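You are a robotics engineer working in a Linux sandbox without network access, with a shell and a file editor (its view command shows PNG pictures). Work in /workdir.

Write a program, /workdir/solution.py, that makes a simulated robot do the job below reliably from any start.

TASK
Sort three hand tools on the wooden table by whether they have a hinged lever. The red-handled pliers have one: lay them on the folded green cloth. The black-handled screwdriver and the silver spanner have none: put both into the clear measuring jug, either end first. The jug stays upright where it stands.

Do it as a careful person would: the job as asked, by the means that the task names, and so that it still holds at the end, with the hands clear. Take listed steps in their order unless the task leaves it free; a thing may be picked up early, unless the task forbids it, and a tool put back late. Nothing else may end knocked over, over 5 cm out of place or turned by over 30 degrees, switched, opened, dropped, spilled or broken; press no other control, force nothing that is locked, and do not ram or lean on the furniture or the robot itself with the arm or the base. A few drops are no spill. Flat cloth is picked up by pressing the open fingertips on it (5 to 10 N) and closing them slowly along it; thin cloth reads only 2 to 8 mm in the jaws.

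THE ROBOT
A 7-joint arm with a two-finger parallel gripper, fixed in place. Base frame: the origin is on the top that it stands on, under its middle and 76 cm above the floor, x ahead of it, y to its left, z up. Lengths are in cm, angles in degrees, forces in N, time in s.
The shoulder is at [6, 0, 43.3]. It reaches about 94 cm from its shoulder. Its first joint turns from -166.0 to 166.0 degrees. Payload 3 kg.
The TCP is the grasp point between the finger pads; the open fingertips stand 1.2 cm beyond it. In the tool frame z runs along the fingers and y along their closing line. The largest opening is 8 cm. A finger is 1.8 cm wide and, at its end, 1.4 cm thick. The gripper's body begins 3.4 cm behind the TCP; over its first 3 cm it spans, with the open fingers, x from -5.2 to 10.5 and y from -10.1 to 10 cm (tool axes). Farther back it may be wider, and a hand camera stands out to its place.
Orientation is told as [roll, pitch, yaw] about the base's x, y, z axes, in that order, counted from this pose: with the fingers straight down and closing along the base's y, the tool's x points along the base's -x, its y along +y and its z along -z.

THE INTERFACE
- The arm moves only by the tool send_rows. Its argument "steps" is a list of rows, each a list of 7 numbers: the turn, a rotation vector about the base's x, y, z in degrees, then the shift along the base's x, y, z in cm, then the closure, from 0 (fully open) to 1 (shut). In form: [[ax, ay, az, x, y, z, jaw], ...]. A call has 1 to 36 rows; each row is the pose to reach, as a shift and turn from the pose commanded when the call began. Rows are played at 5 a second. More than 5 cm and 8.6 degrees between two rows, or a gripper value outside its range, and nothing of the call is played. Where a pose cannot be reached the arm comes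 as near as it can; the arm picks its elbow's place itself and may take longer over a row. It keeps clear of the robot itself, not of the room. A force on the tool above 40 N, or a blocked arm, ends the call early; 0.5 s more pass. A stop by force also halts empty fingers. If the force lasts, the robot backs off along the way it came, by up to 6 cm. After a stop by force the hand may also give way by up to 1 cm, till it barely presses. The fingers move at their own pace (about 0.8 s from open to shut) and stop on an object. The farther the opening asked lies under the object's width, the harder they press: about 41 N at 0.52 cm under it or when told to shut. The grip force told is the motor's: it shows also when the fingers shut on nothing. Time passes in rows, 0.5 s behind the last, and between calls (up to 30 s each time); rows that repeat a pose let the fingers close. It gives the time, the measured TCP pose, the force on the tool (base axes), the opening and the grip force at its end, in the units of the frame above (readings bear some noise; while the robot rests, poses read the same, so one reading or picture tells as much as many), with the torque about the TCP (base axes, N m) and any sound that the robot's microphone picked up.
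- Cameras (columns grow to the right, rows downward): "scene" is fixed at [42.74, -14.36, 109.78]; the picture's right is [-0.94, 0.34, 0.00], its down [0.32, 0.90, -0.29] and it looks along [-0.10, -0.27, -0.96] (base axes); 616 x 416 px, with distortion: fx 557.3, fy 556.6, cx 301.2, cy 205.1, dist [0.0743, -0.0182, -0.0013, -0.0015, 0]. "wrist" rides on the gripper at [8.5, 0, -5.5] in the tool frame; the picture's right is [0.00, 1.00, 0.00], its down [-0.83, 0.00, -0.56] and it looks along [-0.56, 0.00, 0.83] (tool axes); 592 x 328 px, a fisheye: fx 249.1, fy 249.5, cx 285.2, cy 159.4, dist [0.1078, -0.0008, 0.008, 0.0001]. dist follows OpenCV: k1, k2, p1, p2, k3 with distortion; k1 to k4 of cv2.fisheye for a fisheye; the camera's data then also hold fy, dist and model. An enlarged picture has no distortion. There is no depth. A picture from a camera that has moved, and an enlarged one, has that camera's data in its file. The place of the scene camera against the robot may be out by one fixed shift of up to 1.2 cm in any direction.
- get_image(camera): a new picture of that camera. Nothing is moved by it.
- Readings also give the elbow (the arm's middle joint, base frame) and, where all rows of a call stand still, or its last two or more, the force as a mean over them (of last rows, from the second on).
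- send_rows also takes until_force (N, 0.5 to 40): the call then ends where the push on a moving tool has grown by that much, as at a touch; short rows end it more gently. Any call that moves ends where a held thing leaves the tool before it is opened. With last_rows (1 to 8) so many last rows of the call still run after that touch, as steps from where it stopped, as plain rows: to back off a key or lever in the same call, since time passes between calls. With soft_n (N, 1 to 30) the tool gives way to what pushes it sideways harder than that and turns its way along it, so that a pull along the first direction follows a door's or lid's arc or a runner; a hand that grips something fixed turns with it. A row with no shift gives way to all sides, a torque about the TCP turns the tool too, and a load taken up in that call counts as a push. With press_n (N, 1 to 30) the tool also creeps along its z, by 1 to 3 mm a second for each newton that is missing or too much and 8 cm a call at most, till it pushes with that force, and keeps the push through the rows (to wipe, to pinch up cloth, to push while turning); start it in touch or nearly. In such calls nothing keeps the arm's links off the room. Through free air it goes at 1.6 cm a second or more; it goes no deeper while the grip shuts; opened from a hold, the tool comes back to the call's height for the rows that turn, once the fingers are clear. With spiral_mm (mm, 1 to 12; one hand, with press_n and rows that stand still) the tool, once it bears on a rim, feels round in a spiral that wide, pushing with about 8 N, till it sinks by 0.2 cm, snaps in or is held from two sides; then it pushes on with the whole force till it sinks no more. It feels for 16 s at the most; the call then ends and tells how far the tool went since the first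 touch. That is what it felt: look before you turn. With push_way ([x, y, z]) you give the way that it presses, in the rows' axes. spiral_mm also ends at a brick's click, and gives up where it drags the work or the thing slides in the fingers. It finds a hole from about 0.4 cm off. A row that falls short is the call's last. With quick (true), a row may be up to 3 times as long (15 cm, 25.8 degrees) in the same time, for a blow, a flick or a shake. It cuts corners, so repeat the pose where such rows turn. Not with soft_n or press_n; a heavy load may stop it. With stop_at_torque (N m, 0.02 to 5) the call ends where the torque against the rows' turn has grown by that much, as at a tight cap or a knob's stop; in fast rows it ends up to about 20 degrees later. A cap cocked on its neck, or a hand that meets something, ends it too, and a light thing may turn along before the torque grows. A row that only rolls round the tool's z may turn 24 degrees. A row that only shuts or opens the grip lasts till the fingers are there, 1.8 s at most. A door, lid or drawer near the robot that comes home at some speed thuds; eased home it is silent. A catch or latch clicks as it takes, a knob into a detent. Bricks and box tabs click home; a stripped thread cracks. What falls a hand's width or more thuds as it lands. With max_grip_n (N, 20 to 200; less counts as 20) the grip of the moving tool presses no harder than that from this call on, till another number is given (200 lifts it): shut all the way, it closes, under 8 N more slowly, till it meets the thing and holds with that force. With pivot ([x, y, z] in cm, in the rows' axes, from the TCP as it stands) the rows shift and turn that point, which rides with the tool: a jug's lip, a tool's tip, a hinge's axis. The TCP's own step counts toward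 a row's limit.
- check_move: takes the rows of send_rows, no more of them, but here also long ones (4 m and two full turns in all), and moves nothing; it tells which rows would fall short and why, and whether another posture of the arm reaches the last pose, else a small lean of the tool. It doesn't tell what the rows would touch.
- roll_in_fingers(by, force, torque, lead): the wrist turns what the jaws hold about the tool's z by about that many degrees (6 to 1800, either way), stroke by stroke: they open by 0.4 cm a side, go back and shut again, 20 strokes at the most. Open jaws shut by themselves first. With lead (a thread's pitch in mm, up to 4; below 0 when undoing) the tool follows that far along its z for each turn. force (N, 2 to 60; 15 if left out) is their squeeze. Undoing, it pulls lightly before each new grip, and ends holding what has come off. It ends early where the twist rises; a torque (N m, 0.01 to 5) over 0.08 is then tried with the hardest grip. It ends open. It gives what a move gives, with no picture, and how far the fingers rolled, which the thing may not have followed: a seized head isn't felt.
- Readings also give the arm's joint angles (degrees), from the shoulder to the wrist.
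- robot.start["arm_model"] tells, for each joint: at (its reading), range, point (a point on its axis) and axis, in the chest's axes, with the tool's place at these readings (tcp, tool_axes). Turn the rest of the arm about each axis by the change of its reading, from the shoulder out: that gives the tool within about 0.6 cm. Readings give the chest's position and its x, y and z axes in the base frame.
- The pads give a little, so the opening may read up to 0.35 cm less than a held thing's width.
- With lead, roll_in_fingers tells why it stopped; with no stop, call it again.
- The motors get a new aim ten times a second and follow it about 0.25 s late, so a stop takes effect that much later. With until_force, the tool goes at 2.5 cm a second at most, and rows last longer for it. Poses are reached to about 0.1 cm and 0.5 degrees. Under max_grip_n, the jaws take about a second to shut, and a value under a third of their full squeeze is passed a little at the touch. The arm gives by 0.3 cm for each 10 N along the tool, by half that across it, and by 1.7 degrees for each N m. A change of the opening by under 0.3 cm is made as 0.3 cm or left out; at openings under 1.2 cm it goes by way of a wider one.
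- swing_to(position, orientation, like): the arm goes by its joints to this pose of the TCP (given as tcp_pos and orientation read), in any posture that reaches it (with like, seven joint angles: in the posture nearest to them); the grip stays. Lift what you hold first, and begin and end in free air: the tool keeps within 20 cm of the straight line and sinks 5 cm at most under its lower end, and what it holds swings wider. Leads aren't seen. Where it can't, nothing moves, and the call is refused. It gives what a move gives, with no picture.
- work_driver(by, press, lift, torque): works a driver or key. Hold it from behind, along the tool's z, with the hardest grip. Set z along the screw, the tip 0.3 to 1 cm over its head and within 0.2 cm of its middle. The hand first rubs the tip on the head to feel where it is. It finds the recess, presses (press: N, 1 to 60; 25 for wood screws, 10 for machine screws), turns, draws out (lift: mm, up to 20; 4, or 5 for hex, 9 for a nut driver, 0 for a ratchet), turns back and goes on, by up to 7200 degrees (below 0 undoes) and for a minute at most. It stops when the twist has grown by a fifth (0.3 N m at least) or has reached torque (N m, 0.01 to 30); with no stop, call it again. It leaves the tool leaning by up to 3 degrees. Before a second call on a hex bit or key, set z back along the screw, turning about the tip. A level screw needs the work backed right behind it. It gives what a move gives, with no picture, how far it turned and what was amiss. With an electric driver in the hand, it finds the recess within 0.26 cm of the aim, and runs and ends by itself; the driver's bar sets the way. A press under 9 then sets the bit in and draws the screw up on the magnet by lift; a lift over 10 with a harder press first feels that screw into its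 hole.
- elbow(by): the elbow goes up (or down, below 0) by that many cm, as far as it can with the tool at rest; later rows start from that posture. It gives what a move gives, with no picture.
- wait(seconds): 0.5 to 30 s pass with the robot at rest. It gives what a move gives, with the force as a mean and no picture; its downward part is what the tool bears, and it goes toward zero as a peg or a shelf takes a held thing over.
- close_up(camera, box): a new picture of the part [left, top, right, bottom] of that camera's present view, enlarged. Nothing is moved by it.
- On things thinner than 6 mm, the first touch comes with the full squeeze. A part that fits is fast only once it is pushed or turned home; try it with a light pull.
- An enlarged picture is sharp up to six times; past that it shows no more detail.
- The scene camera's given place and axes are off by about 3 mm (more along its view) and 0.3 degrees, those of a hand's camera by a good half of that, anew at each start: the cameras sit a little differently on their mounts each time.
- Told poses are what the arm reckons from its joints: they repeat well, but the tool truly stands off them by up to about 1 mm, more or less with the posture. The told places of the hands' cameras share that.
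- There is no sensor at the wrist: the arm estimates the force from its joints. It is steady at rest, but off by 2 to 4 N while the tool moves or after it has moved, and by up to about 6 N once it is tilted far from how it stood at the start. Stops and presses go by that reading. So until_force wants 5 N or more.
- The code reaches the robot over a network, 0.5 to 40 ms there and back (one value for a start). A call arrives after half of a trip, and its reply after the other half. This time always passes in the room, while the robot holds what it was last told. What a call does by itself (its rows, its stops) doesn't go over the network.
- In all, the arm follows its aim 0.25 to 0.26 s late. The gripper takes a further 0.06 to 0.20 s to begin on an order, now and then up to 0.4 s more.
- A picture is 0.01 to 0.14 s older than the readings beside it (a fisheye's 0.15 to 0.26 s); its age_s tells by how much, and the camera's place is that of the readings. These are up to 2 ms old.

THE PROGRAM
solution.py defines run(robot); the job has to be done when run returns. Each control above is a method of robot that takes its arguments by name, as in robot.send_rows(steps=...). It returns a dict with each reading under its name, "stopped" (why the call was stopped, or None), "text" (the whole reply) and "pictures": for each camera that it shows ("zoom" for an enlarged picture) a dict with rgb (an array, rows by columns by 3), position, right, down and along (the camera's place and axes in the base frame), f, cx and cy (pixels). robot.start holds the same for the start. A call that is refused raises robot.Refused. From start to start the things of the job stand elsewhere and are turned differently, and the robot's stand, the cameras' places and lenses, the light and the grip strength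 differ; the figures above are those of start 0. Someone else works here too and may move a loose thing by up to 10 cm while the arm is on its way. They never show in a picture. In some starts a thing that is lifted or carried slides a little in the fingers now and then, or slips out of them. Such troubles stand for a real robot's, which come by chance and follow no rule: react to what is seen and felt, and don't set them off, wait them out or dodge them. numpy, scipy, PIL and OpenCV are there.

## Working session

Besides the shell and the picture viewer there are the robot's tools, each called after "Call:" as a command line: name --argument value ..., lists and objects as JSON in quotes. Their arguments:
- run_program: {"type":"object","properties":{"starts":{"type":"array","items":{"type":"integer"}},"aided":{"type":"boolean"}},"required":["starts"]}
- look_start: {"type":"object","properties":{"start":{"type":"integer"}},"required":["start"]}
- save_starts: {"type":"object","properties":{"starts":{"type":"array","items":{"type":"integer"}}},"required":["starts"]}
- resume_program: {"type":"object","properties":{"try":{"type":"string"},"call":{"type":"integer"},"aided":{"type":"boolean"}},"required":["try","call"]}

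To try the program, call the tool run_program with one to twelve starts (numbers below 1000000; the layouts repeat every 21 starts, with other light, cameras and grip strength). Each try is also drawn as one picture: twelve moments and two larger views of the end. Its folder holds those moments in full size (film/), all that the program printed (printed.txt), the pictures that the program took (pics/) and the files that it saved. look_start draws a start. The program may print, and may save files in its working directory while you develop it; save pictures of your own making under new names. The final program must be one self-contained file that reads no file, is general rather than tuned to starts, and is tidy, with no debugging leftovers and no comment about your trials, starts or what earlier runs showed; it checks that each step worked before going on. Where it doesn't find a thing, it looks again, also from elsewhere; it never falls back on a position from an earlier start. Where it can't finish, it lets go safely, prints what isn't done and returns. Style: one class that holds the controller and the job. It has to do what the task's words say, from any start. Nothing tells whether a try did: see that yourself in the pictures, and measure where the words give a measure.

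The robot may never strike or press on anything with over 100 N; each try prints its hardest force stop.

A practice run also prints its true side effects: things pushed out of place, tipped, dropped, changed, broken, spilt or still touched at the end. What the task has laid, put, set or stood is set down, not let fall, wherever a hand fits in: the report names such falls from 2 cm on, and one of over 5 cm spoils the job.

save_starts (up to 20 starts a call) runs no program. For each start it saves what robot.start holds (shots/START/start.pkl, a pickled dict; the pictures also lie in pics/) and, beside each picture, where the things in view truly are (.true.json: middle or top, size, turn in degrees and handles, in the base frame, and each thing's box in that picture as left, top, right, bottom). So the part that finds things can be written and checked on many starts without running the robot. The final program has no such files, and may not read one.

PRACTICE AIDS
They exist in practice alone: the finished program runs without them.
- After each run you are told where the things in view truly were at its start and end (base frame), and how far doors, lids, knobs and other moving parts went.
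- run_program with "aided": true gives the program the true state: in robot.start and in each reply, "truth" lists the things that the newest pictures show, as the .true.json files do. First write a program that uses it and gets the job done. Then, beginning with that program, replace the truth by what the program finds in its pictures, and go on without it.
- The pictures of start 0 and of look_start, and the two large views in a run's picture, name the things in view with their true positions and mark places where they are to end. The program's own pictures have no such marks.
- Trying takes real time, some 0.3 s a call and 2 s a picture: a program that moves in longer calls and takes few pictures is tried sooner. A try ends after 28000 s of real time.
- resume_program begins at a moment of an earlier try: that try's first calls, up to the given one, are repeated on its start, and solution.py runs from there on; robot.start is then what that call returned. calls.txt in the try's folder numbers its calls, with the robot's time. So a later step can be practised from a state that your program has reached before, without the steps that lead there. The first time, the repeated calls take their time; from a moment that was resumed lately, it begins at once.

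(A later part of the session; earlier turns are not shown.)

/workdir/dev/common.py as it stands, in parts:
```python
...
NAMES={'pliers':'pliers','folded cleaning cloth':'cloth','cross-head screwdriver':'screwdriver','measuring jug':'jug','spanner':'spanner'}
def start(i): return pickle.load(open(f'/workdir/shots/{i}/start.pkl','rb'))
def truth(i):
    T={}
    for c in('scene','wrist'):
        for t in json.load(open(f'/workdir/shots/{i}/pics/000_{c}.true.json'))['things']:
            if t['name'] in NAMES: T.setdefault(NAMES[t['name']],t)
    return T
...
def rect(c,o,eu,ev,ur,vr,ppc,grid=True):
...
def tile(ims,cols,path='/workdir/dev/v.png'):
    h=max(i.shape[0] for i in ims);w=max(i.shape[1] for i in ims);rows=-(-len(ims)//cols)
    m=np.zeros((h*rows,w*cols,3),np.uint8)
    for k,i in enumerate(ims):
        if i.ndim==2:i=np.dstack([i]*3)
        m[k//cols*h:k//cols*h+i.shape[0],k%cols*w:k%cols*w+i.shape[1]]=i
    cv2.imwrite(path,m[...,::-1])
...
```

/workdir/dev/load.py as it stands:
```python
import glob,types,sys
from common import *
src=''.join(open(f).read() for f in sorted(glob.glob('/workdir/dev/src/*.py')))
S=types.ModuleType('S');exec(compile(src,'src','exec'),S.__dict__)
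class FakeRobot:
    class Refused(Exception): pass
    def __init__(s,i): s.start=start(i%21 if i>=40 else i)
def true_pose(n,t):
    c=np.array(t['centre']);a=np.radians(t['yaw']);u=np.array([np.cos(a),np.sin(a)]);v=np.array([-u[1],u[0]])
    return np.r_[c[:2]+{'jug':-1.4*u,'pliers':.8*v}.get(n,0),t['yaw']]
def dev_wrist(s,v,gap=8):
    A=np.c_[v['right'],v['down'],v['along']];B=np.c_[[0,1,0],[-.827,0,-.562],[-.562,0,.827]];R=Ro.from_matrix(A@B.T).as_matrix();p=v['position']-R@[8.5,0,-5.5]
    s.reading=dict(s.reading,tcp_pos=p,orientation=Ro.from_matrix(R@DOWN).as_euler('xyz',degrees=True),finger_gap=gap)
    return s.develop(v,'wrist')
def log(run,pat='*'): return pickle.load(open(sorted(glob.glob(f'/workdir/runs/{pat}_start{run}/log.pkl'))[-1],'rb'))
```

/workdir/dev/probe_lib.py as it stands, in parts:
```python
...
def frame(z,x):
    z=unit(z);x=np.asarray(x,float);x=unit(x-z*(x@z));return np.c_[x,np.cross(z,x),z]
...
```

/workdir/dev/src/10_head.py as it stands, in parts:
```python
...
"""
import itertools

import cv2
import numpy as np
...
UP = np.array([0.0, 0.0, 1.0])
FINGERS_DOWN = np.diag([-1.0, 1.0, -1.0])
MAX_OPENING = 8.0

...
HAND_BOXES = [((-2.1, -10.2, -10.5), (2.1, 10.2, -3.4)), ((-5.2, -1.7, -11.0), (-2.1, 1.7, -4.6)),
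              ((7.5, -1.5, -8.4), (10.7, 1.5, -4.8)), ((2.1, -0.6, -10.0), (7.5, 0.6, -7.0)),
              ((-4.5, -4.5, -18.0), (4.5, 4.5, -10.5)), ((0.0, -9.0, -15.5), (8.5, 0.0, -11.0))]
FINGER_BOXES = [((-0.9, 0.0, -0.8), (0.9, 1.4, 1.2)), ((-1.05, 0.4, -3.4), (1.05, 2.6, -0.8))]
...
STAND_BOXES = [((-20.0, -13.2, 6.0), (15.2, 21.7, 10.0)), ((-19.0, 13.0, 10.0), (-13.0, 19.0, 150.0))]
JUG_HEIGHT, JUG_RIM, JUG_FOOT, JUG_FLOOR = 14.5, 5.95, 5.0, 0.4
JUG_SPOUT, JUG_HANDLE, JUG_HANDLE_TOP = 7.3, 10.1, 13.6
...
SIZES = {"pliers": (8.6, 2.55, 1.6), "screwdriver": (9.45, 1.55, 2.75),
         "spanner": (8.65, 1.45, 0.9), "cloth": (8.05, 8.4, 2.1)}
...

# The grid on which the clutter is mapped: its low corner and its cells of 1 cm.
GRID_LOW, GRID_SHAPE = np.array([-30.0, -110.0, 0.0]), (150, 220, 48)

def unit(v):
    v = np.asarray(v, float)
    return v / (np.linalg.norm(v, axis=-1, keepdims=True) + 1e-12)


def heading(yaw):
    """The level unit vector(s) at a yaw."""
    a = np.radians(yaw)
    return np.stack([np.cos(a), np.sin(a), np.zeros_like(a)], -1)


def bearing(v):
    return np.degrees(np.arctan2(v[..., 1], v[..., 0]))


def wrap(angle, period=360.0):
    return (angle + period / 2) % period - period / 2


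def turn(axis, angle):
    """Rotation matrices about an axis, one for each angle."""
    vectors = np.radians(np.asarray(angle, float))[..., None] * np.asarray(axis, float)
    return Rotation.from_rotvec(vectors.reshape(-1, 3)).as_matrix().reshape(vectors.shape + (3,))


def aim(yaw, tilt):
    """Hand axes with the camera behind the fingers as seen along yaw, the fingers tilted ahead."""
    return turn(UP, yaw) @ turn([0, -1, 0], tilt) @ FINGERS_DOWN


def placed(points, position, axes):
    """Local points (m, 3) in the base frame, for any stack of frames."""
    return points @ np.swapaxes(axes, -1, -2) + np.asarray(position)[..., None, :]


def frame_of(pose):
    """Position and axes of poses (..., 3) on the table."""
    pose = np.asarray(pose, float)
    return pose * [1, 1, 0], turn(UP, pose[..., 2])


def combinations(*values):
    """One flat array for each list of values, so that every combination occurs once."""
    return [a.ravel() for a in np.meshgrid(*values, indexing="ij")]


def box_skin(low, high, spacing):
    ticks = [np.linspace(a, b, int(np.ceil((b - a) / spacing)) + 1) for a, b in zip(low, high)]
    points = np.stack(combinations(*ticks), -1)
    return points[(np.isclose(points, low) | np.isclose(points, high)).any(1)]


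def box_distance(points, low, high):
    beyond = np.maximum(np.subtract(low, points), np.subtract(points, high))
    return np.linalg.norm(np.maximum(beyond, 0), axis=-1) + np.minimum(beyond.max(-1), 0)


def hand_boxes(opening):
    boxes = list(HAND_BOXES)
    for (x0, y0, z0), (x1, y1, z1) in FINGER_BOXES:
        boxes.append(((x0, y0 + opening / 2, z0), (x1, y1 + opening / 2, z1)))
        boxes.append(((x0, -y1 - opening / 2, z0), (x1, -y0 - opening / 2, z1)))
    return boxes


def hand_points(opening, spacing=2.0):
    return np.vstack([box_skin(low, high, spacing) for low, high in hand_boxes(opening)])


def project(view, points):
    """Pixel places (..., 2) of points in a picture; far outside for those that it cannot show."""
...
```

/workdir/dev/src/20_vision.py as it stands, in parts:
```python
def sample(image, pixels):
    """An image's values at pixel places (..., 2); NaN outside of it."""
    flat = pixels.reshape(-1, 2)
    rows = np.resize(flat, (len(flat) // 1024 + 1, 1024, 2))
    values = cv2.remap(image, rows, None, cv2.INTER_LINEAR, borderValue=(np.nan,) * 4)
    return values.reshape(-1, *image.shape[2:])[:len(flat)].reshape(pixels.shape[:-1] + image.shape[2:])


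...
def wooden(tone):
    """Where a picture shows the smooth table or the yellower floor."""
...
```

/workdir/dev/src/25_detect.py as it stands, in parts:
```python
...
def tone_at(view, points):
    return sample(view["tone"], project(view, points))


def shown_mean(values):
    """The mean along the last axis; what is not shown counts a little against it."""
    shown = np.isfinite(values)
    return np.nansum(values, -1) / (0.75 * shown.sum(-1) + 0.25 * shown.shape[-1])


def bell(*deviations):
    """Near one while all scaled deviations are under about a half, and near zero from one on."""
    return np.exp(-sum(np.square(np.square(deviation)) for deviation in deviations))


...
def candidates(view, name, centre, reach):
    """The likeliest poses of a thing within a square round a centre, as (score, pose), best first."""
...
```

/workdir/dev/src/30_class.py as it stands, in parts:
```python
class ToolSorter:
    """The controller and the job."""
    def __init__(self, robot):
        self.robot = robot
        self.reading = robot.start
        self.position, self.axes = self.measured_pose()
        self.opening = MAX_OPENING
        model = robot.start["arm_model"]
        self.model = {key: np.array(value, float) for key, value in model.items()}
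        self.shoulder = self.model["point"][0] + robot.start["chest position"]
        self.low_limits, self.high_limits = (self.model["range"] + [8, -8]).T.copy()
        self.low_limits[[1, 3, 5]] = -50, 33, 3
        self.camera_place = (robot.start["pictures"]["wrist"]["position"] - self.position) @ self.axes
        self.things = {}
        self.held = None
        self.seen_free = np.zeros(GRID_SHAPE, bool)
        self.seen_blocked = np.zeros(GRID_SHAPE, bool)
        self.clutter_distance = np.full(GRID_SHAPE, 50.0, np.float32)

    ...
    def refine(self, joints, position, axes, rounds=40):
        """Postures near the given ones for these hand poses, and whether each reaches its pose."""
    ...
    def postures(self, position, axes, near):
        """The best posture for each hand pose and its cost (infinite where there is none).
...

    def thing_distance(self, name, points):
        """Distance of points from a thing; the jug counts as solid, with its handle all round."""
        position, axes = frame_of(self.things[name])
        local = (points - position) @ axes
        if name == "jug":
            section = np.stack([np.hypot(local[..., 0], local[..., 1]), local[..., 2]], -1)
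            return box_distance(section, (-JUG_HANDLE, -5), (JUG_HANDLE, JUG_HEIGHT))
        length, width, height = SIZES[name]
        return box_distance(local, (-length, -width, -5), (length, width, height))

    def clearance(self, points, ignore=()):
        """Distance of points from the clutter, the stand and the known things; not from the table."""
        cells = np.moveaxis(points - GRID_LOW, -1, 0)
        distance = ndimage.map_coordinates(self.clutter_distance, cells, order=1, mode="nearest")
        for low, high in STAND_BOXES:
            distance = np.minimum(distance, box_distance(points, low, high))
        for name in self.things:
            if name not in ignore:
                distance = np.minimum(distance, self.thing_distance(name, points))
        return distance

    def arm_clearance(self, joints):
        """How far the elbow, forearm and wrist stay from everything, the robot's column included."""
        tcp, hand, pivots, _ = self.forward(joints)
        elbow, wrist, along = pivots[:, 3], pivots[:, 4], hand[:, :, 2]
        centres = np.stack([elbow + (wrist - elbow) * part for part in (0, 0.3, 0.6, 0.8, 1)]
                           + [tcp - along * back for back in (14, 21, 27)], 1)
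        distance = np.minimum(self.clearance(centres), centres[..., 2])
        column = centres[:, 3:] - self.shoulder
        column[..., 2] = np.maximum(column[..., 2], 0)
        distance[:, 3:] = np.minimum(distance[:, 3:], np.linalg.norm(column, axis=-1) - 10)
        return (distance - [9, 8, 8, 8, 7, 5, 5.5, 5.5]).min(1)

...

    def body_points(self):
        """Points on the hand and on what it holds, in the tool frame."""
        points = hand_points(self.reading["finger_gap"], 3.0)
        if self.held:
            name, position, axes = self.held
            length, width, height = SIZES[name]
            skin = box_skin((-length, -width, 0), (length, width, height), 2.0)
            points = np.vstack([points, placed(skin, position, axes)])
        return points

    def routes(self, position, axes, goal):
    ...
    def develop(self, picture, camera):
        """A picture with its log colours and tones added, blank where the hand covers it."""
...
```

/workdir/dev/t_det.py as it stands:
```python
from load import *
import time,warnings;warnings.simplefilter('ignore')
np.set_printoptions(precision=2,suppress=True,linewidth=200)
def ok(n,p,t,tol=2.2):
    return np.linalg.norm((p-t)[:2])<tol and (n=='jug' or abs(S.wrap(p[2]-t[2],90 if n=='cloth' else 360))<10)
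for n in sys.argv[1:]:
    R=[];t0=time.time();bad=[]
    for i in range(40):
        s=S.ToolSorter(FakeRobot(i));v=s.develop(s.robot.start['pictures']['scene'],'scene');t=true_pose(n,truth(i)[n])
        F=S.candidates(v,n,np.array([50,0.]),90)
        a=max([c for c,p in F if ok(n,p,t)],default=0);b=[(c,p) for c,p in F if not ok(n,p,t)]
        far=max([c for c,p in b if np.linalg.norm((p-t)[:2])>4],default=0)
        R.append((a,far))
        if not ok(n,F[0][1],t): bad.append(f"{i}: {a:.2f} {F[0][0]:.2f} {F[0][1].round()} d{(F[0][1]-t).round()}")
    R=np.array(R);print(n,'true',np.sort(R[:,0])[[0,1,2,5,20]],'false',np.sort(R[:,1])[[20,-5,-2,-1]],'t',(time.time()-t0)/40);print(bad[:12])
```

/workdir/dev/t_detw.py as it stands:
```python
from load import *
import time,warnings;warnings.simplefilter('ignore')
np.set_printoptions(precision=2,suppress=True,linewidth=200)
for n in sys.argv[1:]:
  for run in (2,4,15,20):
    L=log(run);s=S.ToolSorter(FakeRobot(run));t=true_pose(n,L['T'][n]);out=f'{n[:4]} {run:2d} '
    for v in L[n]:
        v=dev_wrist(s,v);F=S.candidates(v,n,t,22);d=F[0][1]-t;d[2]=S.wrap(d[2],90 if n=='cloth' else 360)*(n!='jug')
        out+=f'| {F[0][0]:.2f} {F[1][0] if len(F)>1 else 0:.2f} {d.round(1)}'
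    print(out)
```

```bash
cd /workdir/dev
python3 - <<'E'
p='src/10_head.py';s=open(p).read()
s=s.replace('''              ((7.5, -1.5, -8.4), (10.7, 1.5, -4.8)), ((2.1, -0.6, -10.0), (7.5, 0.6, -7.0)),
''','''              ((7.5, -1.5, -8.4), (9.6, 1.5, -4.8)), ((9.6, -1.5, -7.8), (11.0, 1.5, -6.2)),
              ((2.1, -0.6, -10.0), (7.5, 0.6, -7.0)),
''')
s=s.replace('''# The grid on which''','''# Grips across a tool as (place on its x axis, width there, cost): near its balance point to lay
# it down flat, and at one end to stand it in the jug.
FLAT_GRIPS = {"pliers": [(0.6, 4.5, 0.0), (-1.2, 4.8, 0.5), (-3.0, 5.1, 1.2)],
              "screwdriver": [(-4.0, 3.1, 0.0), (-6.0, 3.1, 0.3), (-8.0, 3.0, 0.9)],
              "spanner": [(0.3, 1.2, 0.0), (-1.2, 1.15, 0.8), (1.8, 1.25, 0.8)]}
END_GRIPS = {"screwdriver": [(-6.6, 3.1, 0.0), (-7.6, 3.1, 0.2)], "spanner": [(-7.6, 2.05, 0.0)]}

# The grid on which''')
s=s.replace('''def hand_boxes''','''def tool_points(name):
    length, width, height = SIZES[name]
    return box_skin((-length, -width, 0), (length, width, height), 2.0)


def hand_boxes''')
open(p,'w').write(s)
p='src/30_class.py';s=open(p).read()
s=s.replace('''    def body_points(self):
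        """Points on the hand and on what it holds, in the tool frame."""
        points = hand_points(self.reading["finger_gap"], 3.0)
        if self.held:
            name, position, axes = self.held
            length, width, height = SIZES[name]
            skin = box_skin((-length, -width, 0), (length, width, height), 2.0)
            points = np.vstack([points, placed(skin, position, axes)])
        return points
''','''    def body_points(self):
        """Points on the hand and on what it holds, in the tool frame."""
        points = hand_points(self.reading["finger_gap"], 3.0)
        if self.held:
            points = np.vstack([points, placed(tool_points(self.held.name), self.held.position, self.held.axes)])
        return points
''')
s=s.replace('''            return box_distance(section, (-JUG_HANDLE, -5), (JUG_HANDLE, JUG_HEIGHT))
''','''            return np.minimum(box_distance(section, (-JUG_SPOUT, -5), (JUG_SPOUT, JUG_HEIGHT)),
                              box_distance(section, (-JUG_HANDLE, -5), (JUG_HANDLE, JUG_HANDLE_TOP)))
''')
s=s.replace('''        self.clutter_distance = np.full''','''        self.bare_table = np.zeros(GRID_SHAPE[:2], bool)
        self.clutter_distance = np.full''')
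open(p,'w').write(s)
p='src/10_head.py';s=open(p).read()
s=s.replace('import itertools\n','import itertools\nfrom collections import namedtuple\n')
s=s.replace('''

def unit(v)''','''
# A tool in the hand: its frame in the hand's, the place of the grip, and the opening that frees it.
Hold = namedtuple("Hold", "name position axes place opening")
# A hand pose at the work, the points through which the TCP leaves it, and the posture at the last.
Move = namedtuple("Move", "cost position axes way joints")


def unit(v)''')
open(p,'w').write(s)
E
cat > src/40_plan.py <<'E'

    # ------------------------------------------------------------------ planning

    def crowding(self, points, ignore=()):
        """The cost of having each set of points (n, m, 3) near other things; infinite if too near."""
        room = (self.clearance(points, ignore) - np.clip(0.3 + 0.1 * points[..., 2], 0.3, 1.2)).min(-1)
        return np.where(room > 0, np.maximum(0, 1 - room / 2.5) ** 2, np.inf)

    def best_moves(self, costs, positions, axes, ways, keep=80):
        """Those of the cheaper hand poses that the arm reaches, with their ways out, best first."""
        order = np.argsort(costs)[:keep]
        order = order[np.isfinite(costs[order])]
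        if not len(order):
            return []
        joints, posture_costs = self.postures(positions[order], axes[order], self.joints)
        joints, reached = self.refine(joints, ways[order, -1], axes[order], 15)
        totals = np.where(reached, costs[order] + posture_costs, np.inf)
        return [(order[k], Move(totals[k], positions[order[k]], axes[order[k]], ways[order[k]], joints[k]))
                for k in np.argsort(totals) if np.isfinite(totals[k])]

    @staticmethod
    def hold_for(name, place, side, tilt, opening):
        """How a tool lies in a hand that takes it off the table with this turn and tilt."""
        axes = aim(side, tilt)
        corner = 1.2 * np.cos(np.radians(tilt)) + 0.9 * abs(np.sin(np.radians(tilt)))
        return Hold(name, -np.array([place, 0, corner + 0.1]) @ axes, axes.T, place, opening)

    @staticmethod
    def hand_on(hold, poses):
        """The hand's positions and axes when the tool that it holds lies at these poses."""
        position, axes = frame_of(poses)
        axes = axes @ hold.axes.T
        return position - axes @ hold.position, axes

    def holds(self, name, upright):
        """The ways to hold a tool, with their costs. For the jug the camera looks along the tool."""
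        if upright:
            grips, turns = END_GRIPS[name], [(180, -44, 0.15), (180, -39, 0.0), (180, -33, 0.3)]
        else:
            grips = FLAT_GRIPS[name]
            turns = [(side, tilt, abs(tilt) / 45) for side in (0, 180) for tilt in (-35, -18, 0, 18)]
        return [(cost + extra + (2.6 - spare) / 2, self.hold_for(name, place, side, tilt, width + spare))
                for place, width, cost in grips for side, tilt, extra in turns for spare in (2.6, 1.4)]

    def grasps(self, name, upright):
        """The holds in which a tool can be taken where it lies, each with its move, best first."""
        costs, holds = zip(*self.holds(name, upright))
        positions, axes = map(np.array, zip(*[self.hand_on(hold, self.things[name]) for hold in holds]))
        costs = np.array(costs) + [
            self.crowding(placed(hand_points(hold.opening), position + LOOK_HEIGHT * UP * [[0], [0.5]], hand),
                          [name]).max() for hold, position, hand in zip(holds, positions, axes)]
        moves = self.best_moves(costs, positions, axes, positions[:, None] + LOOK_HEIGHT * UP)
        return [(holds[index], move) for index, move in moves]

    def cloth_moves(self, hold):
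        """Moves that lay the pliers on the cloth; under the robot's stand they slide in level."""
        centre, cloth_axes = frame_of(self.things["cloth"])
        x, y, yaws = combinations(np.arange(-3, 3.1, 1.5), np.arange(-3, 3.1, 1.5), np.arange(0, 360, 15))
        local = np.stack([x, y, yaws], -1)
        overhang = np.abs(placed(tool_points("pliers"), *frame_of(local))[..., :2]).max((1, 2)) - 8.0
        costs = 0.5 * np.maximum(overhang, 0) ** 2 + 0.06 * (x ** 2 + y ** 2)
        poses = np.column_stack([(centre + local * [1, 1, 0] @ cloth_axes.T)[:, :2], self.things["cloth"][2] + yaws])
        positions, axes = self.hand_on(hold, poses)
        positions += SIZES["cloth"][2] * UP
        body = np.vstack([hand_points(hold.opening, 3.0), placed(tool_points("pliers"), hold.position, hold.axes)])
        outward = unit(centre - np.clip(centre, *np.array(STAND_BOXES[0]) * [1, 1, 0]) + 1e-3 * heading(0))
        moves = []
        for slide in (0, 4, 8, 12):
            ways = positions[:, None] + slide * outward + UP * [[1.2], [LOOK_HEIGHT]]
            crowding = np.max([self.crowding(placed(body, position, axes), ["pliers", "cloth"])
                               for position in (positions, ways[:, 0], ways[:, 0] + 4 * UP)], 0)
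            moves += self.best_moves(costs + crowding + slide / 12, positions, axes, ways, 60)
            if moves and min(move.cost for _, move in moves) < 1.5 + slide / 12:
                break
        return sorted((move for _, move in moves), key=lambda move: move.cost)

    def jug_moves(self, hold, aside=0.0):
        """Moves that stand the tool in the jug on its far end, about `aside` cm from the middle."""
        length, width, height = SIZES[hold.name]
        tip, along = hold.position + hold.axes @ [length, 0, height / 2], hold.axes[:, 0]
        centre = self.things["jug"] * [1, 1, 0]
        yaws, leans, backs, gaps = combinations(np.arange(-90, 91, 15), [-6, 0, 6, 12], [0, 1, 2], [0.5, 1.4])
        yaws = yaws + bearing(centre - self.shoulder)
        axes = aim(yaws, np.degrees(np.arctan2(along[0], along[2])) + leans)
        down = axes @ along
        # The tool goes in along its own length, through one point of the jug's mouth.
        mouths = centre - backs[:, None] * heading(yaws) + aside * heading(yaws + 90) + JUG_HEIGHT * UP
        tips = mouths + down * ((JUG_FLOOR + gaps - JUG_HEIGHT) / down[:, 2])[:, None]
        tip_width = width if hold.name == "spanner" else 0.3
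        margin = np.minimum(JUG_RIM - 0.3 - width - np.linalg.norm((mouths - centre)[:, :2], axis=1),
                            JUG_FOOT - 0.3 - tip_width - np.linalg.norm((tips - centre)[:, :2], axis=1))
        positions = tips - axes @ tip
        costs = (np.where(margin > 1.0, (4 - margin) ** 2 / 8, np.inf) + gaps / 3
                 + self.crowding(placed(hand_points(hold.opening, 3.0), positions, axes), [hold.name]))
        ways = positions + mouths - tips - 3.5 * down
        return [move for _, move in self.best_moves(costs, positions, axes, ways[:, None], 130)]

    def table_moves(self, hold):
        """Moves that lay the tool on the bare table, where it can be taken up in a better way."""
        name = hold.name
        x, y, yaws = combinations(np.arange(-20, 90, 5), np.arange(-80, 81, 5), np.arange(0, 360, 30))
        poses = np.stack([x, y, yaws], -1).astype(float)
        spine = placed(np.outer([-1, -0.5, 0, 0.5, 1], [SIZES[name][0], 0, 0]), *frame_of(poses))
        room = ndimage.map_coordinates(ndimage.distance_transform_edt(self.bare_table),
                                       np.moveaxis((spine - GRID_LOW)[..., :2], -1, 0), order=1).min(1)
        costs = (np.maximum(0, 8 - room) / 4 + ((np.hypot(x - self.shoulder[0], y) - 57) / 14) ** 2
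                 + np.linalg.norm(poses[:, :2] - self.position[:2], axis=1) / 50)
        costs[room < SIZES[name][1] + 3] = np.inf
        chosen = np.argsort(costs)[:400]
        poses, costs = poses[chosen], costs[chosen]
        positions, axes = self.hand_on(hold, poses)
        better = min(self.holds(name, name != "pliers"), key=lambda entry: entry[0])[1]
        later = self.hand_on(better, poses)
        costs += (self.crowding(placed(hand_points(hold.opening, 3.0), positions, axes), [name])
                  + self.crowding(placed(tool_points(name), *frame_of(poses)), [name])
                  + 2 * self.crowding(placed(hand_points(MAX_OPENING, 3.0), *later), [name]))
        chosen = np.argsort(costs)[:100]
        costs[np.argsort(costs)[100:]] = np.inf
        costs[chosen] += self.postures(later[0][chosen], later[1][chosen], self.joints)[1]
        return [move for _, move in self.best_moves(costs, positions, axes, positions[:, None] + 6 * UP)]

    def final_moves(self, hold):
        return self.cloth_moves(hold) if hold.name == "pliers" else self.jug_moves(hold)

    def direct_grasps(self, name):
        """Grasps from which a tool can go straight to its place, best first."""
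        rated, ends = [], {}
        for hold, move in self.grasps(name, name != "pliers"):
            key = hold.position.tobytes()
            if key not in ends and not (len(rated) > 2 and move.cost > rated[0][0] - 1):
                ends[key] = min((end.cost for end in self.final_moves(hold)), default=np.inf)
            if np.isfinite(ends.get(key, np.inf)):
                rated = sorted(rated + [(move.cost + ends[key], hold, move)], key=lambda entry: entry[0])
        return [entry[1:] for entry in rated]
E
sed -i 's/^MAX_OPENING = 8.0/MAX_OPENING = 8.0\nLOOK_HEIGHT = 10.0/' src/10_head.py
cat >> load.py <<'E'
def true_sorter(i):
    s=S.ToolSorter(FakeRobot(i));s.things={k:true_pose(k,t) for k,t in truth(i).items()};occ=np.zeros(S.GRID_SHAPE,bool)
    cells=np.moveaxis(np.indices(S.GRID_SHAPE),0,-1)+S.GRID_LOW;seen={}
    for j in (i%21,i%21+21):
      for c in('scene','wrist'):
        if j<40:
          for t in json.load(open(f'/workdir/shots/{j}/pics/000_{c}.true.json'))['things']:
            if t['name'] not in NAMES and 'size' in t and 'foot_top_z' in t and t['foot_top_z'][0]>-2: seen[t['name'],round(t['centre'][0]/5),round(t['centre'][1]/5)]=t
    for t in seen.values():
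        o,R=S.frame_of([*t['centre'][:2],t.get('yaw',0)]);l=(cells[:,:,0]-o)@R
        m=(abs(l[...,0])<t['size'][0]/2)&(abs(l[...,1])<t['size'][1]/2);h=t['foot_top_z'][1]
        if 'cleaner' in t['name']: h=15
        occ[m,:int(h+1)]=True
    s.clutter_distance=S.ndimage.distance_transform_edt(~occ).astype(np.float32)-.5
    v=s.develop(s.robot.start['pictures']['scene'],'scene');w=S.wooden(v['tone'])&(cv2.blur(np.nan_to_num(v['tone'][...,2]),(5,5))<.12)
    s.bare_table=S.sample(w.astype(np.float32),S.project(v,cells[:,:,0]))>.5
    return s
E
cat > t_plan.py <<'E'
from load import *
import time,warnings;warnings.simplefilter('ignore')
np.set_printoptions(precision=0,suppress=True,linewidth=200)
def tl(a): return round(float(np.degrees(np.arctan2(-a[2,0],-a[2,2]))))
for i in (map(int,sys.argv[1:]) if sys.argv[1:] else range(21)):
    s=true_sorter(i);out=f'{i:2d} '
    for n in S.TOOLS:
        t=time.time();G=s.direct_grasps(n)
        if G:
            h,m=G[0];e=s.final_moves(h)[0];out+=f'| {n[:3]} u{h.place} t{tl(m.axes)} c{m.cost:.1f} > t{tl(e.axes)} c{e.cost:.1f} '
        else:
            G=s.grasps(n,False);out+=f'| {n[:3]} NO(end{len(s.grasps(n,n!="pliers"))}) flat {len(G)} '
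            if G: e=s.table_moves(G[0][0]);out+=f'c{G[0][1].cost:.1f} table {len(e)} '+(f'c{e[0].cost:.1f}' if e else '')
        out+=f'{time.time()-t:.0f}s '
        s.things.pop(n)
    print(out,flush=True)
E
python3 t_plan.py
```

```text
 0 | pli u0.6 t-18 c0.9 > t-18 c1.6 6s | spa NO(end0) flat 48 c0.5 table 4 c4.10s | scr u-6.6 t-33 c1.9 > t51 c3.0 0s 
 1 | pli u0.6 t-35 c1.5 > t-35 c0.8 2s | spa NO(end0) flat 26 c1.3 table 9 c2.50s | scr u-7.6 t-44 c1.0 > t40 c1.7 1s 
 2 | pli u0.6 t-18 c1.0 > t-18 c1.3 3s | spa NO(end0) flat 40 c1.0 table 20 c3.20s | scr u-7.6 t-44 c1.1 > t40 c1.5 1s 
 3 | pli NO(end0) flat 0 0s | spa NO(end0) flat 0 0s | scr u-7.6 t-39 c1.4 > t45 c1.9 1s 
 4 | pli u0.6 t-35 c1.5 > t-35 c0.6 2s | spa NO(end0) flat 48 c0.8 table 80 c1.80s | scr u-7.6 t-44 c1.4 > t46 c2.0 1s 
 5 | pli u-1.2 t-35 c2.6 > t-35 c0.3 2s | spa NO(end0) flat 20 c1.1 table 42 c1.90s | scr u-7.6 t-44 c1.1 > t40 c1.5 1s 
 6 | pli u0.6 t-35 c1.5 > t-35 c1.6 24s | spa u-7.6 t-44 c0.9 > t46 c1.9 1s | scr NO(end0) flat 8 c1.2 table 55 c2.10s 
 7 | pli NO(end0) flat 0 0s | spa u-7.6 t-44 c0.7 > t46 c2.2 1s | scr NO(end0) flat 44 c0.9 table 11 c3.21s 
 8 | pli u0.6 t-35 c1.3 > t-35 c0.9 3s | spa u-7.6 t-39 c1.5 > t51 c2.4 0s | scr NO(end0) flat 40 c0.8 table 27 c2.30s 
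 9 | pli u0.6 t-18 c0.9 > t-18 c0.8 3s | spa u-7.6 t-44 c2.2 > t52 c2.3 0s | scr u-7.6 t-44 c0.9 > t46 c2.2 1s 
10 | pli u0.6 t-35 c1.5 > t-35 c1.1 12s | spa NO(end0) flat 34 c1.1 table 38 c2.60s | scr u-7.6 t-44 c1.3 > t46 c1.8 1s 
11 | pli u0.6 t-18 c1.2 > t-18 c1.2 5s | spa NO(end0) flat 30 c0.6 table 80 c2.10s | scr NO(end0) flat 0 0s 
12 | pli u0.6 t-18 c1.4 > t-18 c1.0 5s | spa NO(end0) flat 48 c0.9 table 57 c3.10s | scr u-7.6 t-44 c1.2 > t40 c1.6 1s 
13 | pli u0.6 t-18 c1.3 > t-18 c1.0 5s | spa u-7.6 t-44 c0.9 > t46 c2.2 1s | scr u-7.6 t-44 c1.2 > t40 c1.6 1s 
14 | pli u0.6 t-35 c1.8 > t-35 c0.7 5s | spa NO(end0) flat 0 0s | scr NO(end0) flat 32 c0.8 table 45 c3.40s 
15 | pli u0.6 t-35 c1.4 > t-35 c2.0 28s | spa u-7.6 t-44 c2.5 > t46 c1.9 1s | scr NO(end0) flat 0 0s 
16 | pli u-3.0 t18 c2.8 > t18 c1.2 33s | spa NO(end0) flat 0 0s | scr u-7.6 t-44 c1.0 > t40 c1.6 1s 
17 | pli u0.6 t-35 c1.3 > t-35 c1.0 4s | spa NO(end0) flat 36 c0.6 table 23 c3.60s | scr NO(end0) flat 42 c0.6 table 25 c3.21s 
18 | pli u0.6 t-35 c1.8 > t-35 c0.4 2s | spa u-7.6 t-33 c1.3 > t57 c2.9 0s | scr u-6.6 t-33 c1.9 > t51 c3.2 0s 
19 | pli u0.6 t-35 c1.4 > t-35 c0.5 4s | spa u-7.6 t-44 c2.0 > t46 c2.1 1s | scr u-7.6 t-44 c1.2 > t40 c1.5 1s 
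20 | pli NO(end0) flat 0 0s | spa NO(end0) flat 30 c1.0 table 56 c1.71s | scr u-7.6 t-44 c1.0 > t40 c1.5 1s 
```

```bash
cd /workdir/dev; cat > t_dbg.py <<'E'
from load import *
np.set_printoptions(precision=1,suppress=True,linewidth=200)
s=true_sorter(4);n='pliers'
for c,h in s.holds(n,False)[:16:2]:
    p,a=s.hand_on(h,s.things[n]);P=S.placed(S.hand_points(h.opening),p,a);cl=s.clearance(P,[n]);j,pc=s.postures(p[None],a[None],s.joints)
    print(round(c,2),p,s.crowding(P[None],[n]),P[cl.argmin()],cl.min().round(1),j,pc)
print(sorted({(t['name'],tuple(t['size'])) for t in json.load(open('/workdir/shots/4/pics/000_scene.true.json'))['things']}))
E
python3 t_dbg.py
```

```text
0.78 [ 39.1 -28.5   1.6] [0.2] [ 36.  -18.5   4. ] 2.2 [[-27.7  45.3  -5.4 124.8 -47.9  37.6 -17.7]] [0.5]
0.4 [ 39.1 -28.5   1.5] [0.1] [ 35.3 -18.9   4.5] 2.5 [[-43.7  42.9   1.9 129.8 -56.7  22.3 -17.8]] [0.7]
0.0 [ 39.1 -28.5   1.3] [0.1] [ 34.4 -19.4   4.7] 2.6 [[-56.5  44.8   5.6 132.8 -57.5   4.7 -26.1]] [1.9]
0.4 [ 39.1 -28.5   1.5] [0.2] [ 31.2 -21.3   4.1] 2.0 [[ -37.4   43.1   -0.1  129.6   88.3   16.8 -155.7]] [1.4]
0.78 [ 39.1 -28.5   1.6] [0.7] [ 30.7 -21.7   3.2] 1.1 [[-46.5  43.4   0.1 129.6  92.4  34.   12.3]] [0.8]
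0.4 [ 39.1 -28.5   1.5] [0.2] [ 31.2 -21.3   4.1] 2.0 [[-37.4  43.1  -0.1 129.6  88.3  16.8  24.3]] [1.2]
0.0 [ 39.1 -28.5   1.3] [0.1] [ 32.  -20.8   4.7] 2.6 [[-25.   44.8  -5.6 132.8  57.5   4.7  62.6]] [2.1]
0.4 [ 39.1 -28.5   1.5] [0.1] [ 35.3 -18.9   4.5] 2.5 [[ -43.7   42.9    1.9  129.8  -56.7   22.3 -197.8]] [1.4]
[('cross-head screwdriver', (18.9, 3.2, 2.7)), ('folded cleaning cloth', (16.1, 16.8, 2.0)), ('measuring jug', (17.3, 12.0, 14.5)), ('pliers', (17.3, 4.0, 1.6)), ('spanner', (17.4, 3.0, 0.9))]
```

```bash
cd /workdir/dev; cat > t_jug.py <<'E'
from load import *
ims=[]
for run in (2,4,15,20):
    L=log(run);s=S.ToolSorter(FakeRobot(run));p=true_pose('jug',L['T']['jug']);o,R=S.frame_of(p)
    for v in L['jug']+[L['zjug'],L['scene']]:
        im=rect(v,o+[0,0,13],R[:,0],R[:,1],(-15,15),(-13,13),12,False).astype(np.float32);m=np.median(im)
        ims.append(np.clip((im-m)*2.2+140,0,255).astype(np.uint8))
tile(ims,5)
E
python3 t_jug.py
```

```text
(no output)
```

View /workdir/dev/v.png

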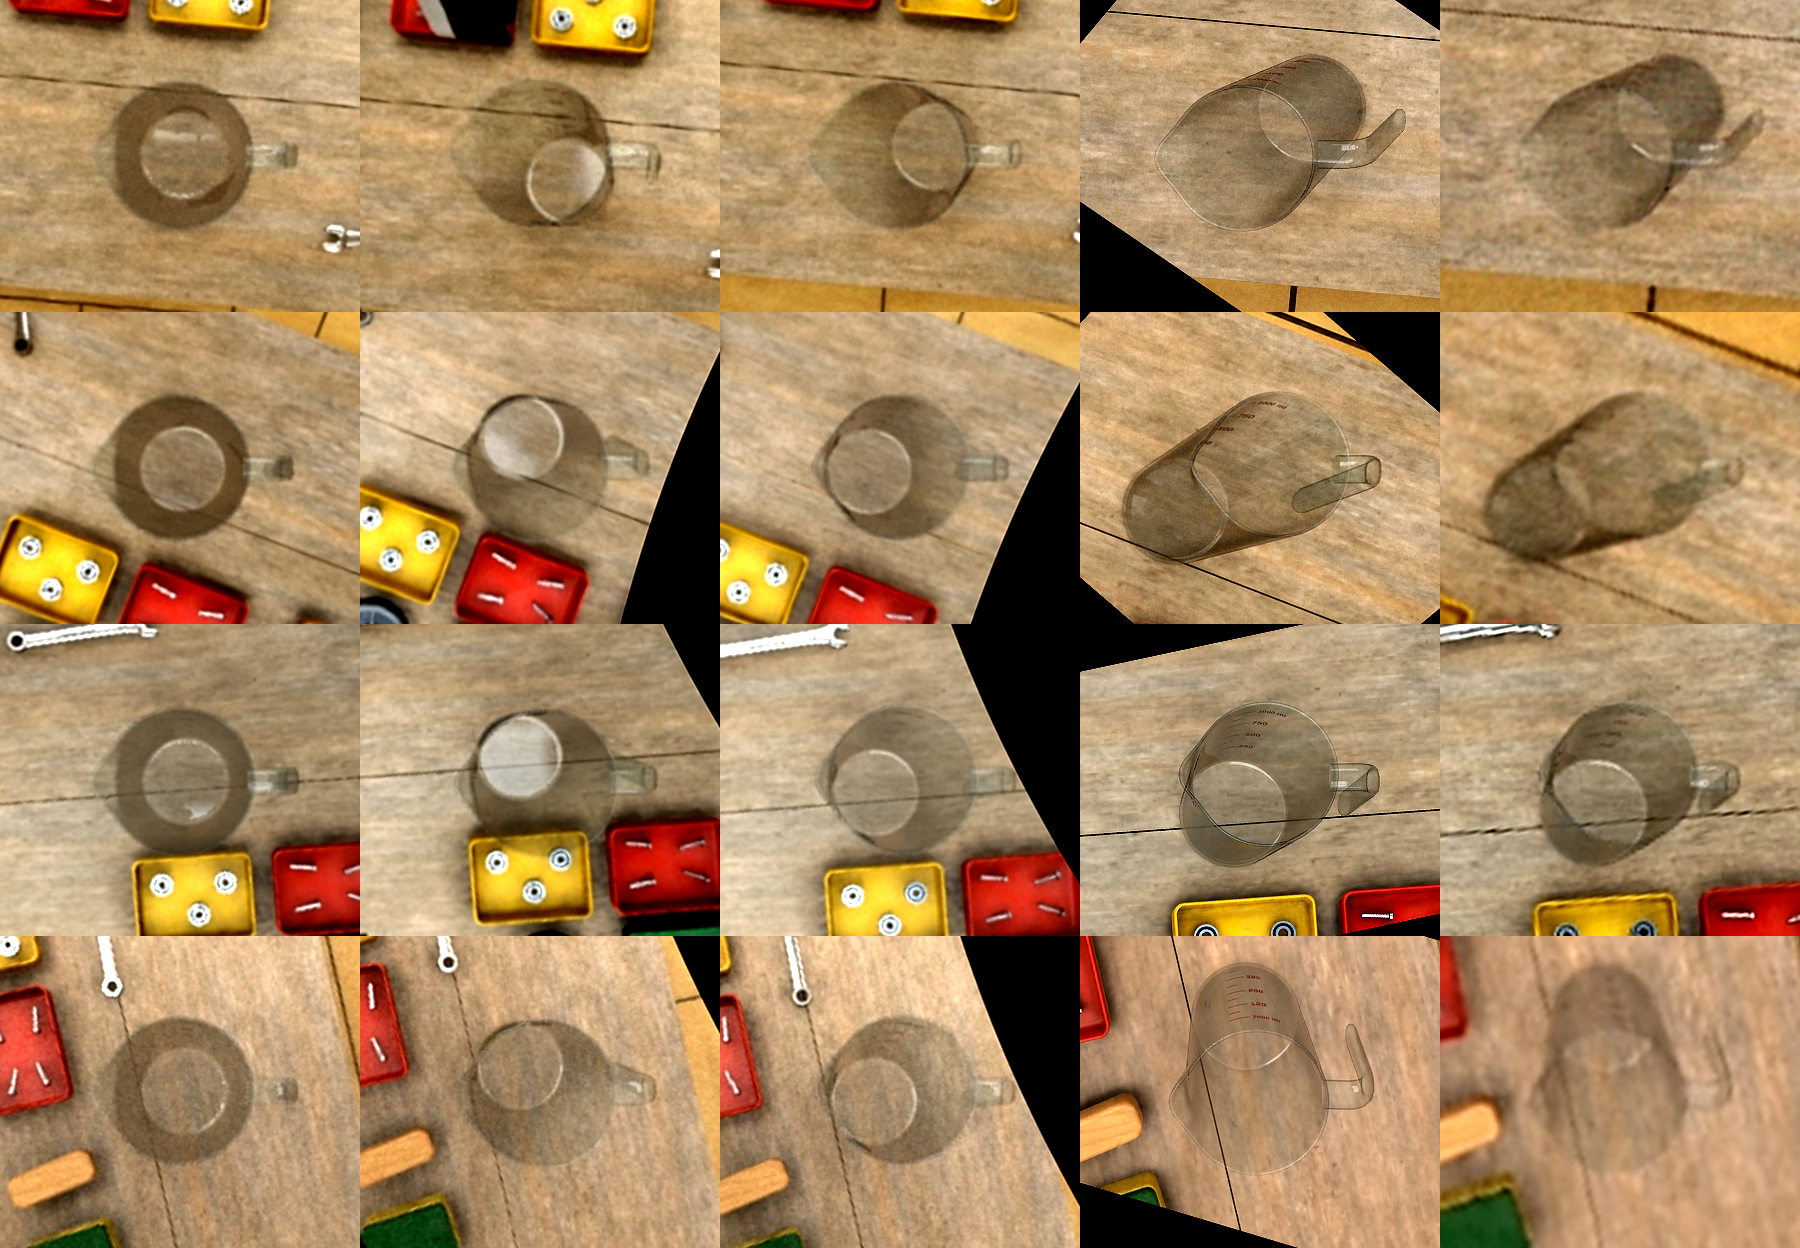

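```bash
cd /workdir/dev; cat >> src/25_detect.py <<'E'


def handle_yaw(views, pose):
    """The direction of the jug's handle, a darker and greyer bar by the rim; None if in doubt."""
    yaws = np.arange(0, 360, 4)
    frames = frame_of(pose * [1, 1, 0] + yaws[:, None] * UP)
    inside = np.stack(combinations(np.arange(6.8, 9.4, 0.5), [-0.55, 0.55], [13.0]), -1)
    outside = np.vstack([inside * [1, 3.1, 1], [[10.9, -0.5, 13], [10.9, 0.5, 13]] * 2])
    inside = np.vstack([inside, inside[-2:], inside[-2:]])
    steps = np.array([tone_at(view, placed(inside, *frames)) - tone_at(view, placed(outside, *frames))
                      for view in views])
    edges = np.tanh(steps @ [-8, -15, -15]) * bell(steps[..., 0] / 0.4, *np.moveaxis(steps[..., 1:] / 0.15, -1, 0))
    scores = shown_mean(edges).mean(0)
    best = yaws[scores.argmax()]
    rival = scores[np.abs(wrap(yaws - best)) > 25].max()
    return best if scores.max() > max(0.35, 1.4 * rival) else None
E
cat > t_handle.py <<'E'
from load import *
S.handle_yaw.__globals__['max']=lambda a,b:(print('  need',round(b,2),end=' '),max(a,b))[1]
for run in (2,4,15,20):
    L=log(run);s=S.ToolSorter(FakeRobot(run));p=true_pose('jug',L['T']['jug']);V=[dev_wrist(s,v) for v in L['jug']]
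    q=S.candidates(V[0],'jug',p,10)[0][1];print(run,p[2]%360,S.handle_yaw(V,q),[S.handle_yaw([v],q) for v in V])
E
python3 t_handle.py
```

```text
  need 0.39   need 0.75   need 0.67   need 0.76 2 175.0 176 [np.int64(176), np.int64(176), None]
  need 0.31   need 0.62   need 0.74   need 0.43 4 294.0 296 [np.int64(296), None, np.int64(296)]
  need 0.4   need 0.6   need 0.56   need 0.67 15 49.0 48 [np.int64(48), np.int64(44), np.int64(52)]
  need 0.23   need 0.57   need 0.76   need 0.68 20 13.0 16 [np.int64(16), None, np.int64(16)]
```

```bash
cd /workdir/dev; python3 - <<'E'
p='src/30_class.py';s=open(p).read()
i=s.index('    def thing_distance');j=s.index('    def arm_clearance')
s=s[:i]+'''    def thing_distance(self, name, points):
        """Distance of points from a thing. The jug counts as solid; an unseen handle as all round."""
        position, axes = frame_of(self.things[name])
        if name != "jug":
            length, width, height = SIZES[name]
            return box_distance((points - position) @ axes, (-length, -width, -5), (length, width, height))
        local = (points - position) @ turn(UP, self.handle_yaw or 0)
        section = np.stack([np.hypot(local[..., 0], local[..., 1]), np.zeros(local.shape[:-1]), local[..., 2]], -1)
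        local = section if self.handle_yaw is None else local
        return np.min([box_distance(section, (-JUG_RIM, -9, -5), (JUG_RIM, 9, JUG_HEIGHT)),
                       box_distance(local, (-JUG_SPOUT, -2, 10), (JUG_SPOUT, 2, JUG_HEIGHT)),
                       box_distance(local, (0, -1.6, -5), (JUG_HANDLE, 1.6, JUG_HANDLE_TOP))], 0)

    def clearance(self, points, ignore=()):
        """Distance of points from the clutter, the stand and the known things; not from the table."""
        flat = points.reshape(-1, 3)
        distance = ndimage.map_coordinates(self.clutter_distance, (flat - GRID_LOW).T, order=1, mode="nearest")
        near = flat[:, 0] < STAND_BOXES[0][1][0] + 12
        for low, high in STAND_BOXES:
            distance[near] = np.minimum(distance[near], box_distance(flat[near], low, high))
        for name, pose in self.things.items():
            near = (np.abs(flat[:, 0] - pose[0]) < 22) & (np.abs(flat[:, 1] - pose[1]) < 22)
            if name not in ignore:
                distance[near] = np.minimum(distance[near], self.thing_distance(name, flat[near]))
        return distance.reshape(points.shape[:-1])

'''+s[j:]
s=s.replace("        self.held = None\n","        self.handle_yaw = None\n        self.held = None\n")
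open(p,'w').write(s)
p='src/10_head.py';s=open(p).read()
s=s.replace('''    beyond = np.maximum(np.subtract(low, points), np.subtract(points, high))
    return np.linalg.norm(np.maximum(beyond, 0), axis=-1) + np.minimum(beyond.max(-1), 0)
''','''    """Distance of points from a box; below zero inside it."""
    beyond = [np.maximum(a - values, values - b) for a, b, values in zip(low, high, np.moveaxis(points, -1, 0))]
    return np.sqrt(sum(np.maximum(part, 0) ** 2 for part in beyond)) + np.minimum(np.max(beyond, 0), 0)
''')
open(p,'w').write(s)
p='src/40_plan.py';s=open(p).read()
s=s.replace('''        poses = np.column_stack([(centre + local''','''        cheap = np.argsort(costs)[:300]
        local, yaws, costs = local[cheap], yaws[cheap], costs[cheap]
        poses = np.column_stack([(centre + local''')
open(p,'w').write(s)
E
sed -i 's/^    s.clutter_distance=S.ndimage/    s.handle_yaw=s.things["jug"][2];s.seen=seen\n    s.clutter_distance=S.ndimage/' load.py
python3 t_plan.py
```

```text
 0 | pli u0.6 t-18 c0.9 > t-18 c1.6 2s | spa NO(end0) flat 48 c0.5 table 4 c4.10s | scr u-6.6 t-33 c1.6 > t57 c1.6 0s 
 1 | pli u0.6 t-35 c1.5 > t-35 c0.8 1s | spa NO(end0) flat 42 c0.9 table 21 c2.60s | scr u-7.6 t-39 c0.8 > t45 c1.8 1s 
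 2 | pli u0.6 t-18 c1.0 > t-18 c1.3 1s | spa NO(end0) flat 44 c1.0 table 22 c3.10s | scr u-7.6 t-39 c0.9 > t51 c1.7 1s 
 3 | pli u0.6 t-18 c1.6 > t-18 c0.6 1s | spa NO(end0) flat 6 c2.1 table 16 c3.70s | scr u-7.6 t-39 c1.2 > t51 c1.3 1s 
 4 | pli u0.6 t-35 c1.5 > t-35 c0.6 0s | spa u-7.6 t-39 c0.7 > t51 c2.1 1s | scr u-7.6 t-39 c1.2 > t51 c1.8 1s 
 5 | pli u-1.2 t-35 c2.6 > t-35 c0.3 0s | spa NO(end0) flat 30 c0.6 table 52 c1.90s | scr u-7.6 t-39 c0.9 > t51 c1.5 1s 
 6 | pli u0.6 t-35 c1.5 > t-35 c1.6 4s | spa u-7.6 t-39 c0.7 > t51 c1.7 0s | scr NO(end0) flat 26 c0.6 table 57 c2.10s 
 7 | pli NO(end0) flat 0 0s | spa u-7.6 t-39 c0.6 > t51 c1.9 1s | scr NO(end0) flat 44 c0.9 table 11 c3.20s 
 8 | pli u0.6 t-35 c1.3 > t-35 c0.9 1s | spa u-7.6 t-33 c1.4 > t57 c2.1 0s | scr NO(end0) flat 40 c0.8 table 27 c2.30s 
 9 | pli u0.6 t-18 c0.9 > t-18 c0.8 1s | spa u-7.6 t-39 c2.2 > t57 c2.3 0s | scr u-7.6 t-44 c0.9 > t46 c2.0 1s 
10 | pli u0.6 t-35 c1.5 > t-35 c1.1 3s | spa NO(end0) flat 34 c0.8 table 41 c2.60s | scr u-7.6 t-39 c1.1 > t57 c1.6 1s 
11 | pli u0.6 t-18 c1.2 > t-18 c1.2 1s | spa NO(end0) flat 38 c0.6 table 80 c2.10s | scr NO(end0) flat 0 0s 
12 | pli u0.6 t-18 c1.4 > t-18 c1.0 1s | spa NO(end0) flat 48 c0.9 table 61 c3.10s | scr u-7.6 t-39 c1.0 > t51 c1.5 1s 
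13 | pli u0.6 t-18 c1.3 > t-18 c1.0 1s | spa u-7.6 t-44 c0.9 > t46 c1.9 0s | scr u-7.6 t-39 c1.1 > t51 c1.5 1s 
14 | pli u0.6 t-35 c1.8 > t-35 c0.7 1s | spa NO(end0) flat 0 0s | scr u-6.6 t-33 c1.7 > t57 c2.1 0s 
15 | pli u0.6 t-35 c1.4 > t-35 c2.0 4s | spa u-7.6 t-44 c2.5 > t46 c1.6 1s | scr NO(end0) flat 0 0s 
16 | pli u-3.0 t18 c2.8 > t18 c1.2 7s | spa NO(end0) flat 0 0s | scr u-7.6 t-39 c0.8 > t51 c1.5 1s 
17 | pli u0.6 t-35 c1.3 > t-35 c1.0 1s | spa NO(end0) flat 44 c0.6 table 24 c3.60s | scr NO(end0) flat 42 c0.6 table 29 c3.20s 
18 | pli u0.6 t-18 c1.1 > t-18 c0.8 1s | spa u-7.6 t-33 c1.3 > t57 c1.8 0s | scr u-7.6 t-39 c0.9 > t51 c1.4 1s 
19 | pli u0.6 t-35 c1.4 > t-35 c0.5 1s | spa u-7.6 t-39 c1.9 > t51 c1.9 0s | scr u-7.6 t-39 c1.0 > t51 c1.4 1s 
20 | pli NO(end0) flat 0 0s | spa NO(end0) flat 44 c1.0 table 57 c1.70s | scr u-7.6 t-39 c0.9 > t51 c1.4 1s 
```

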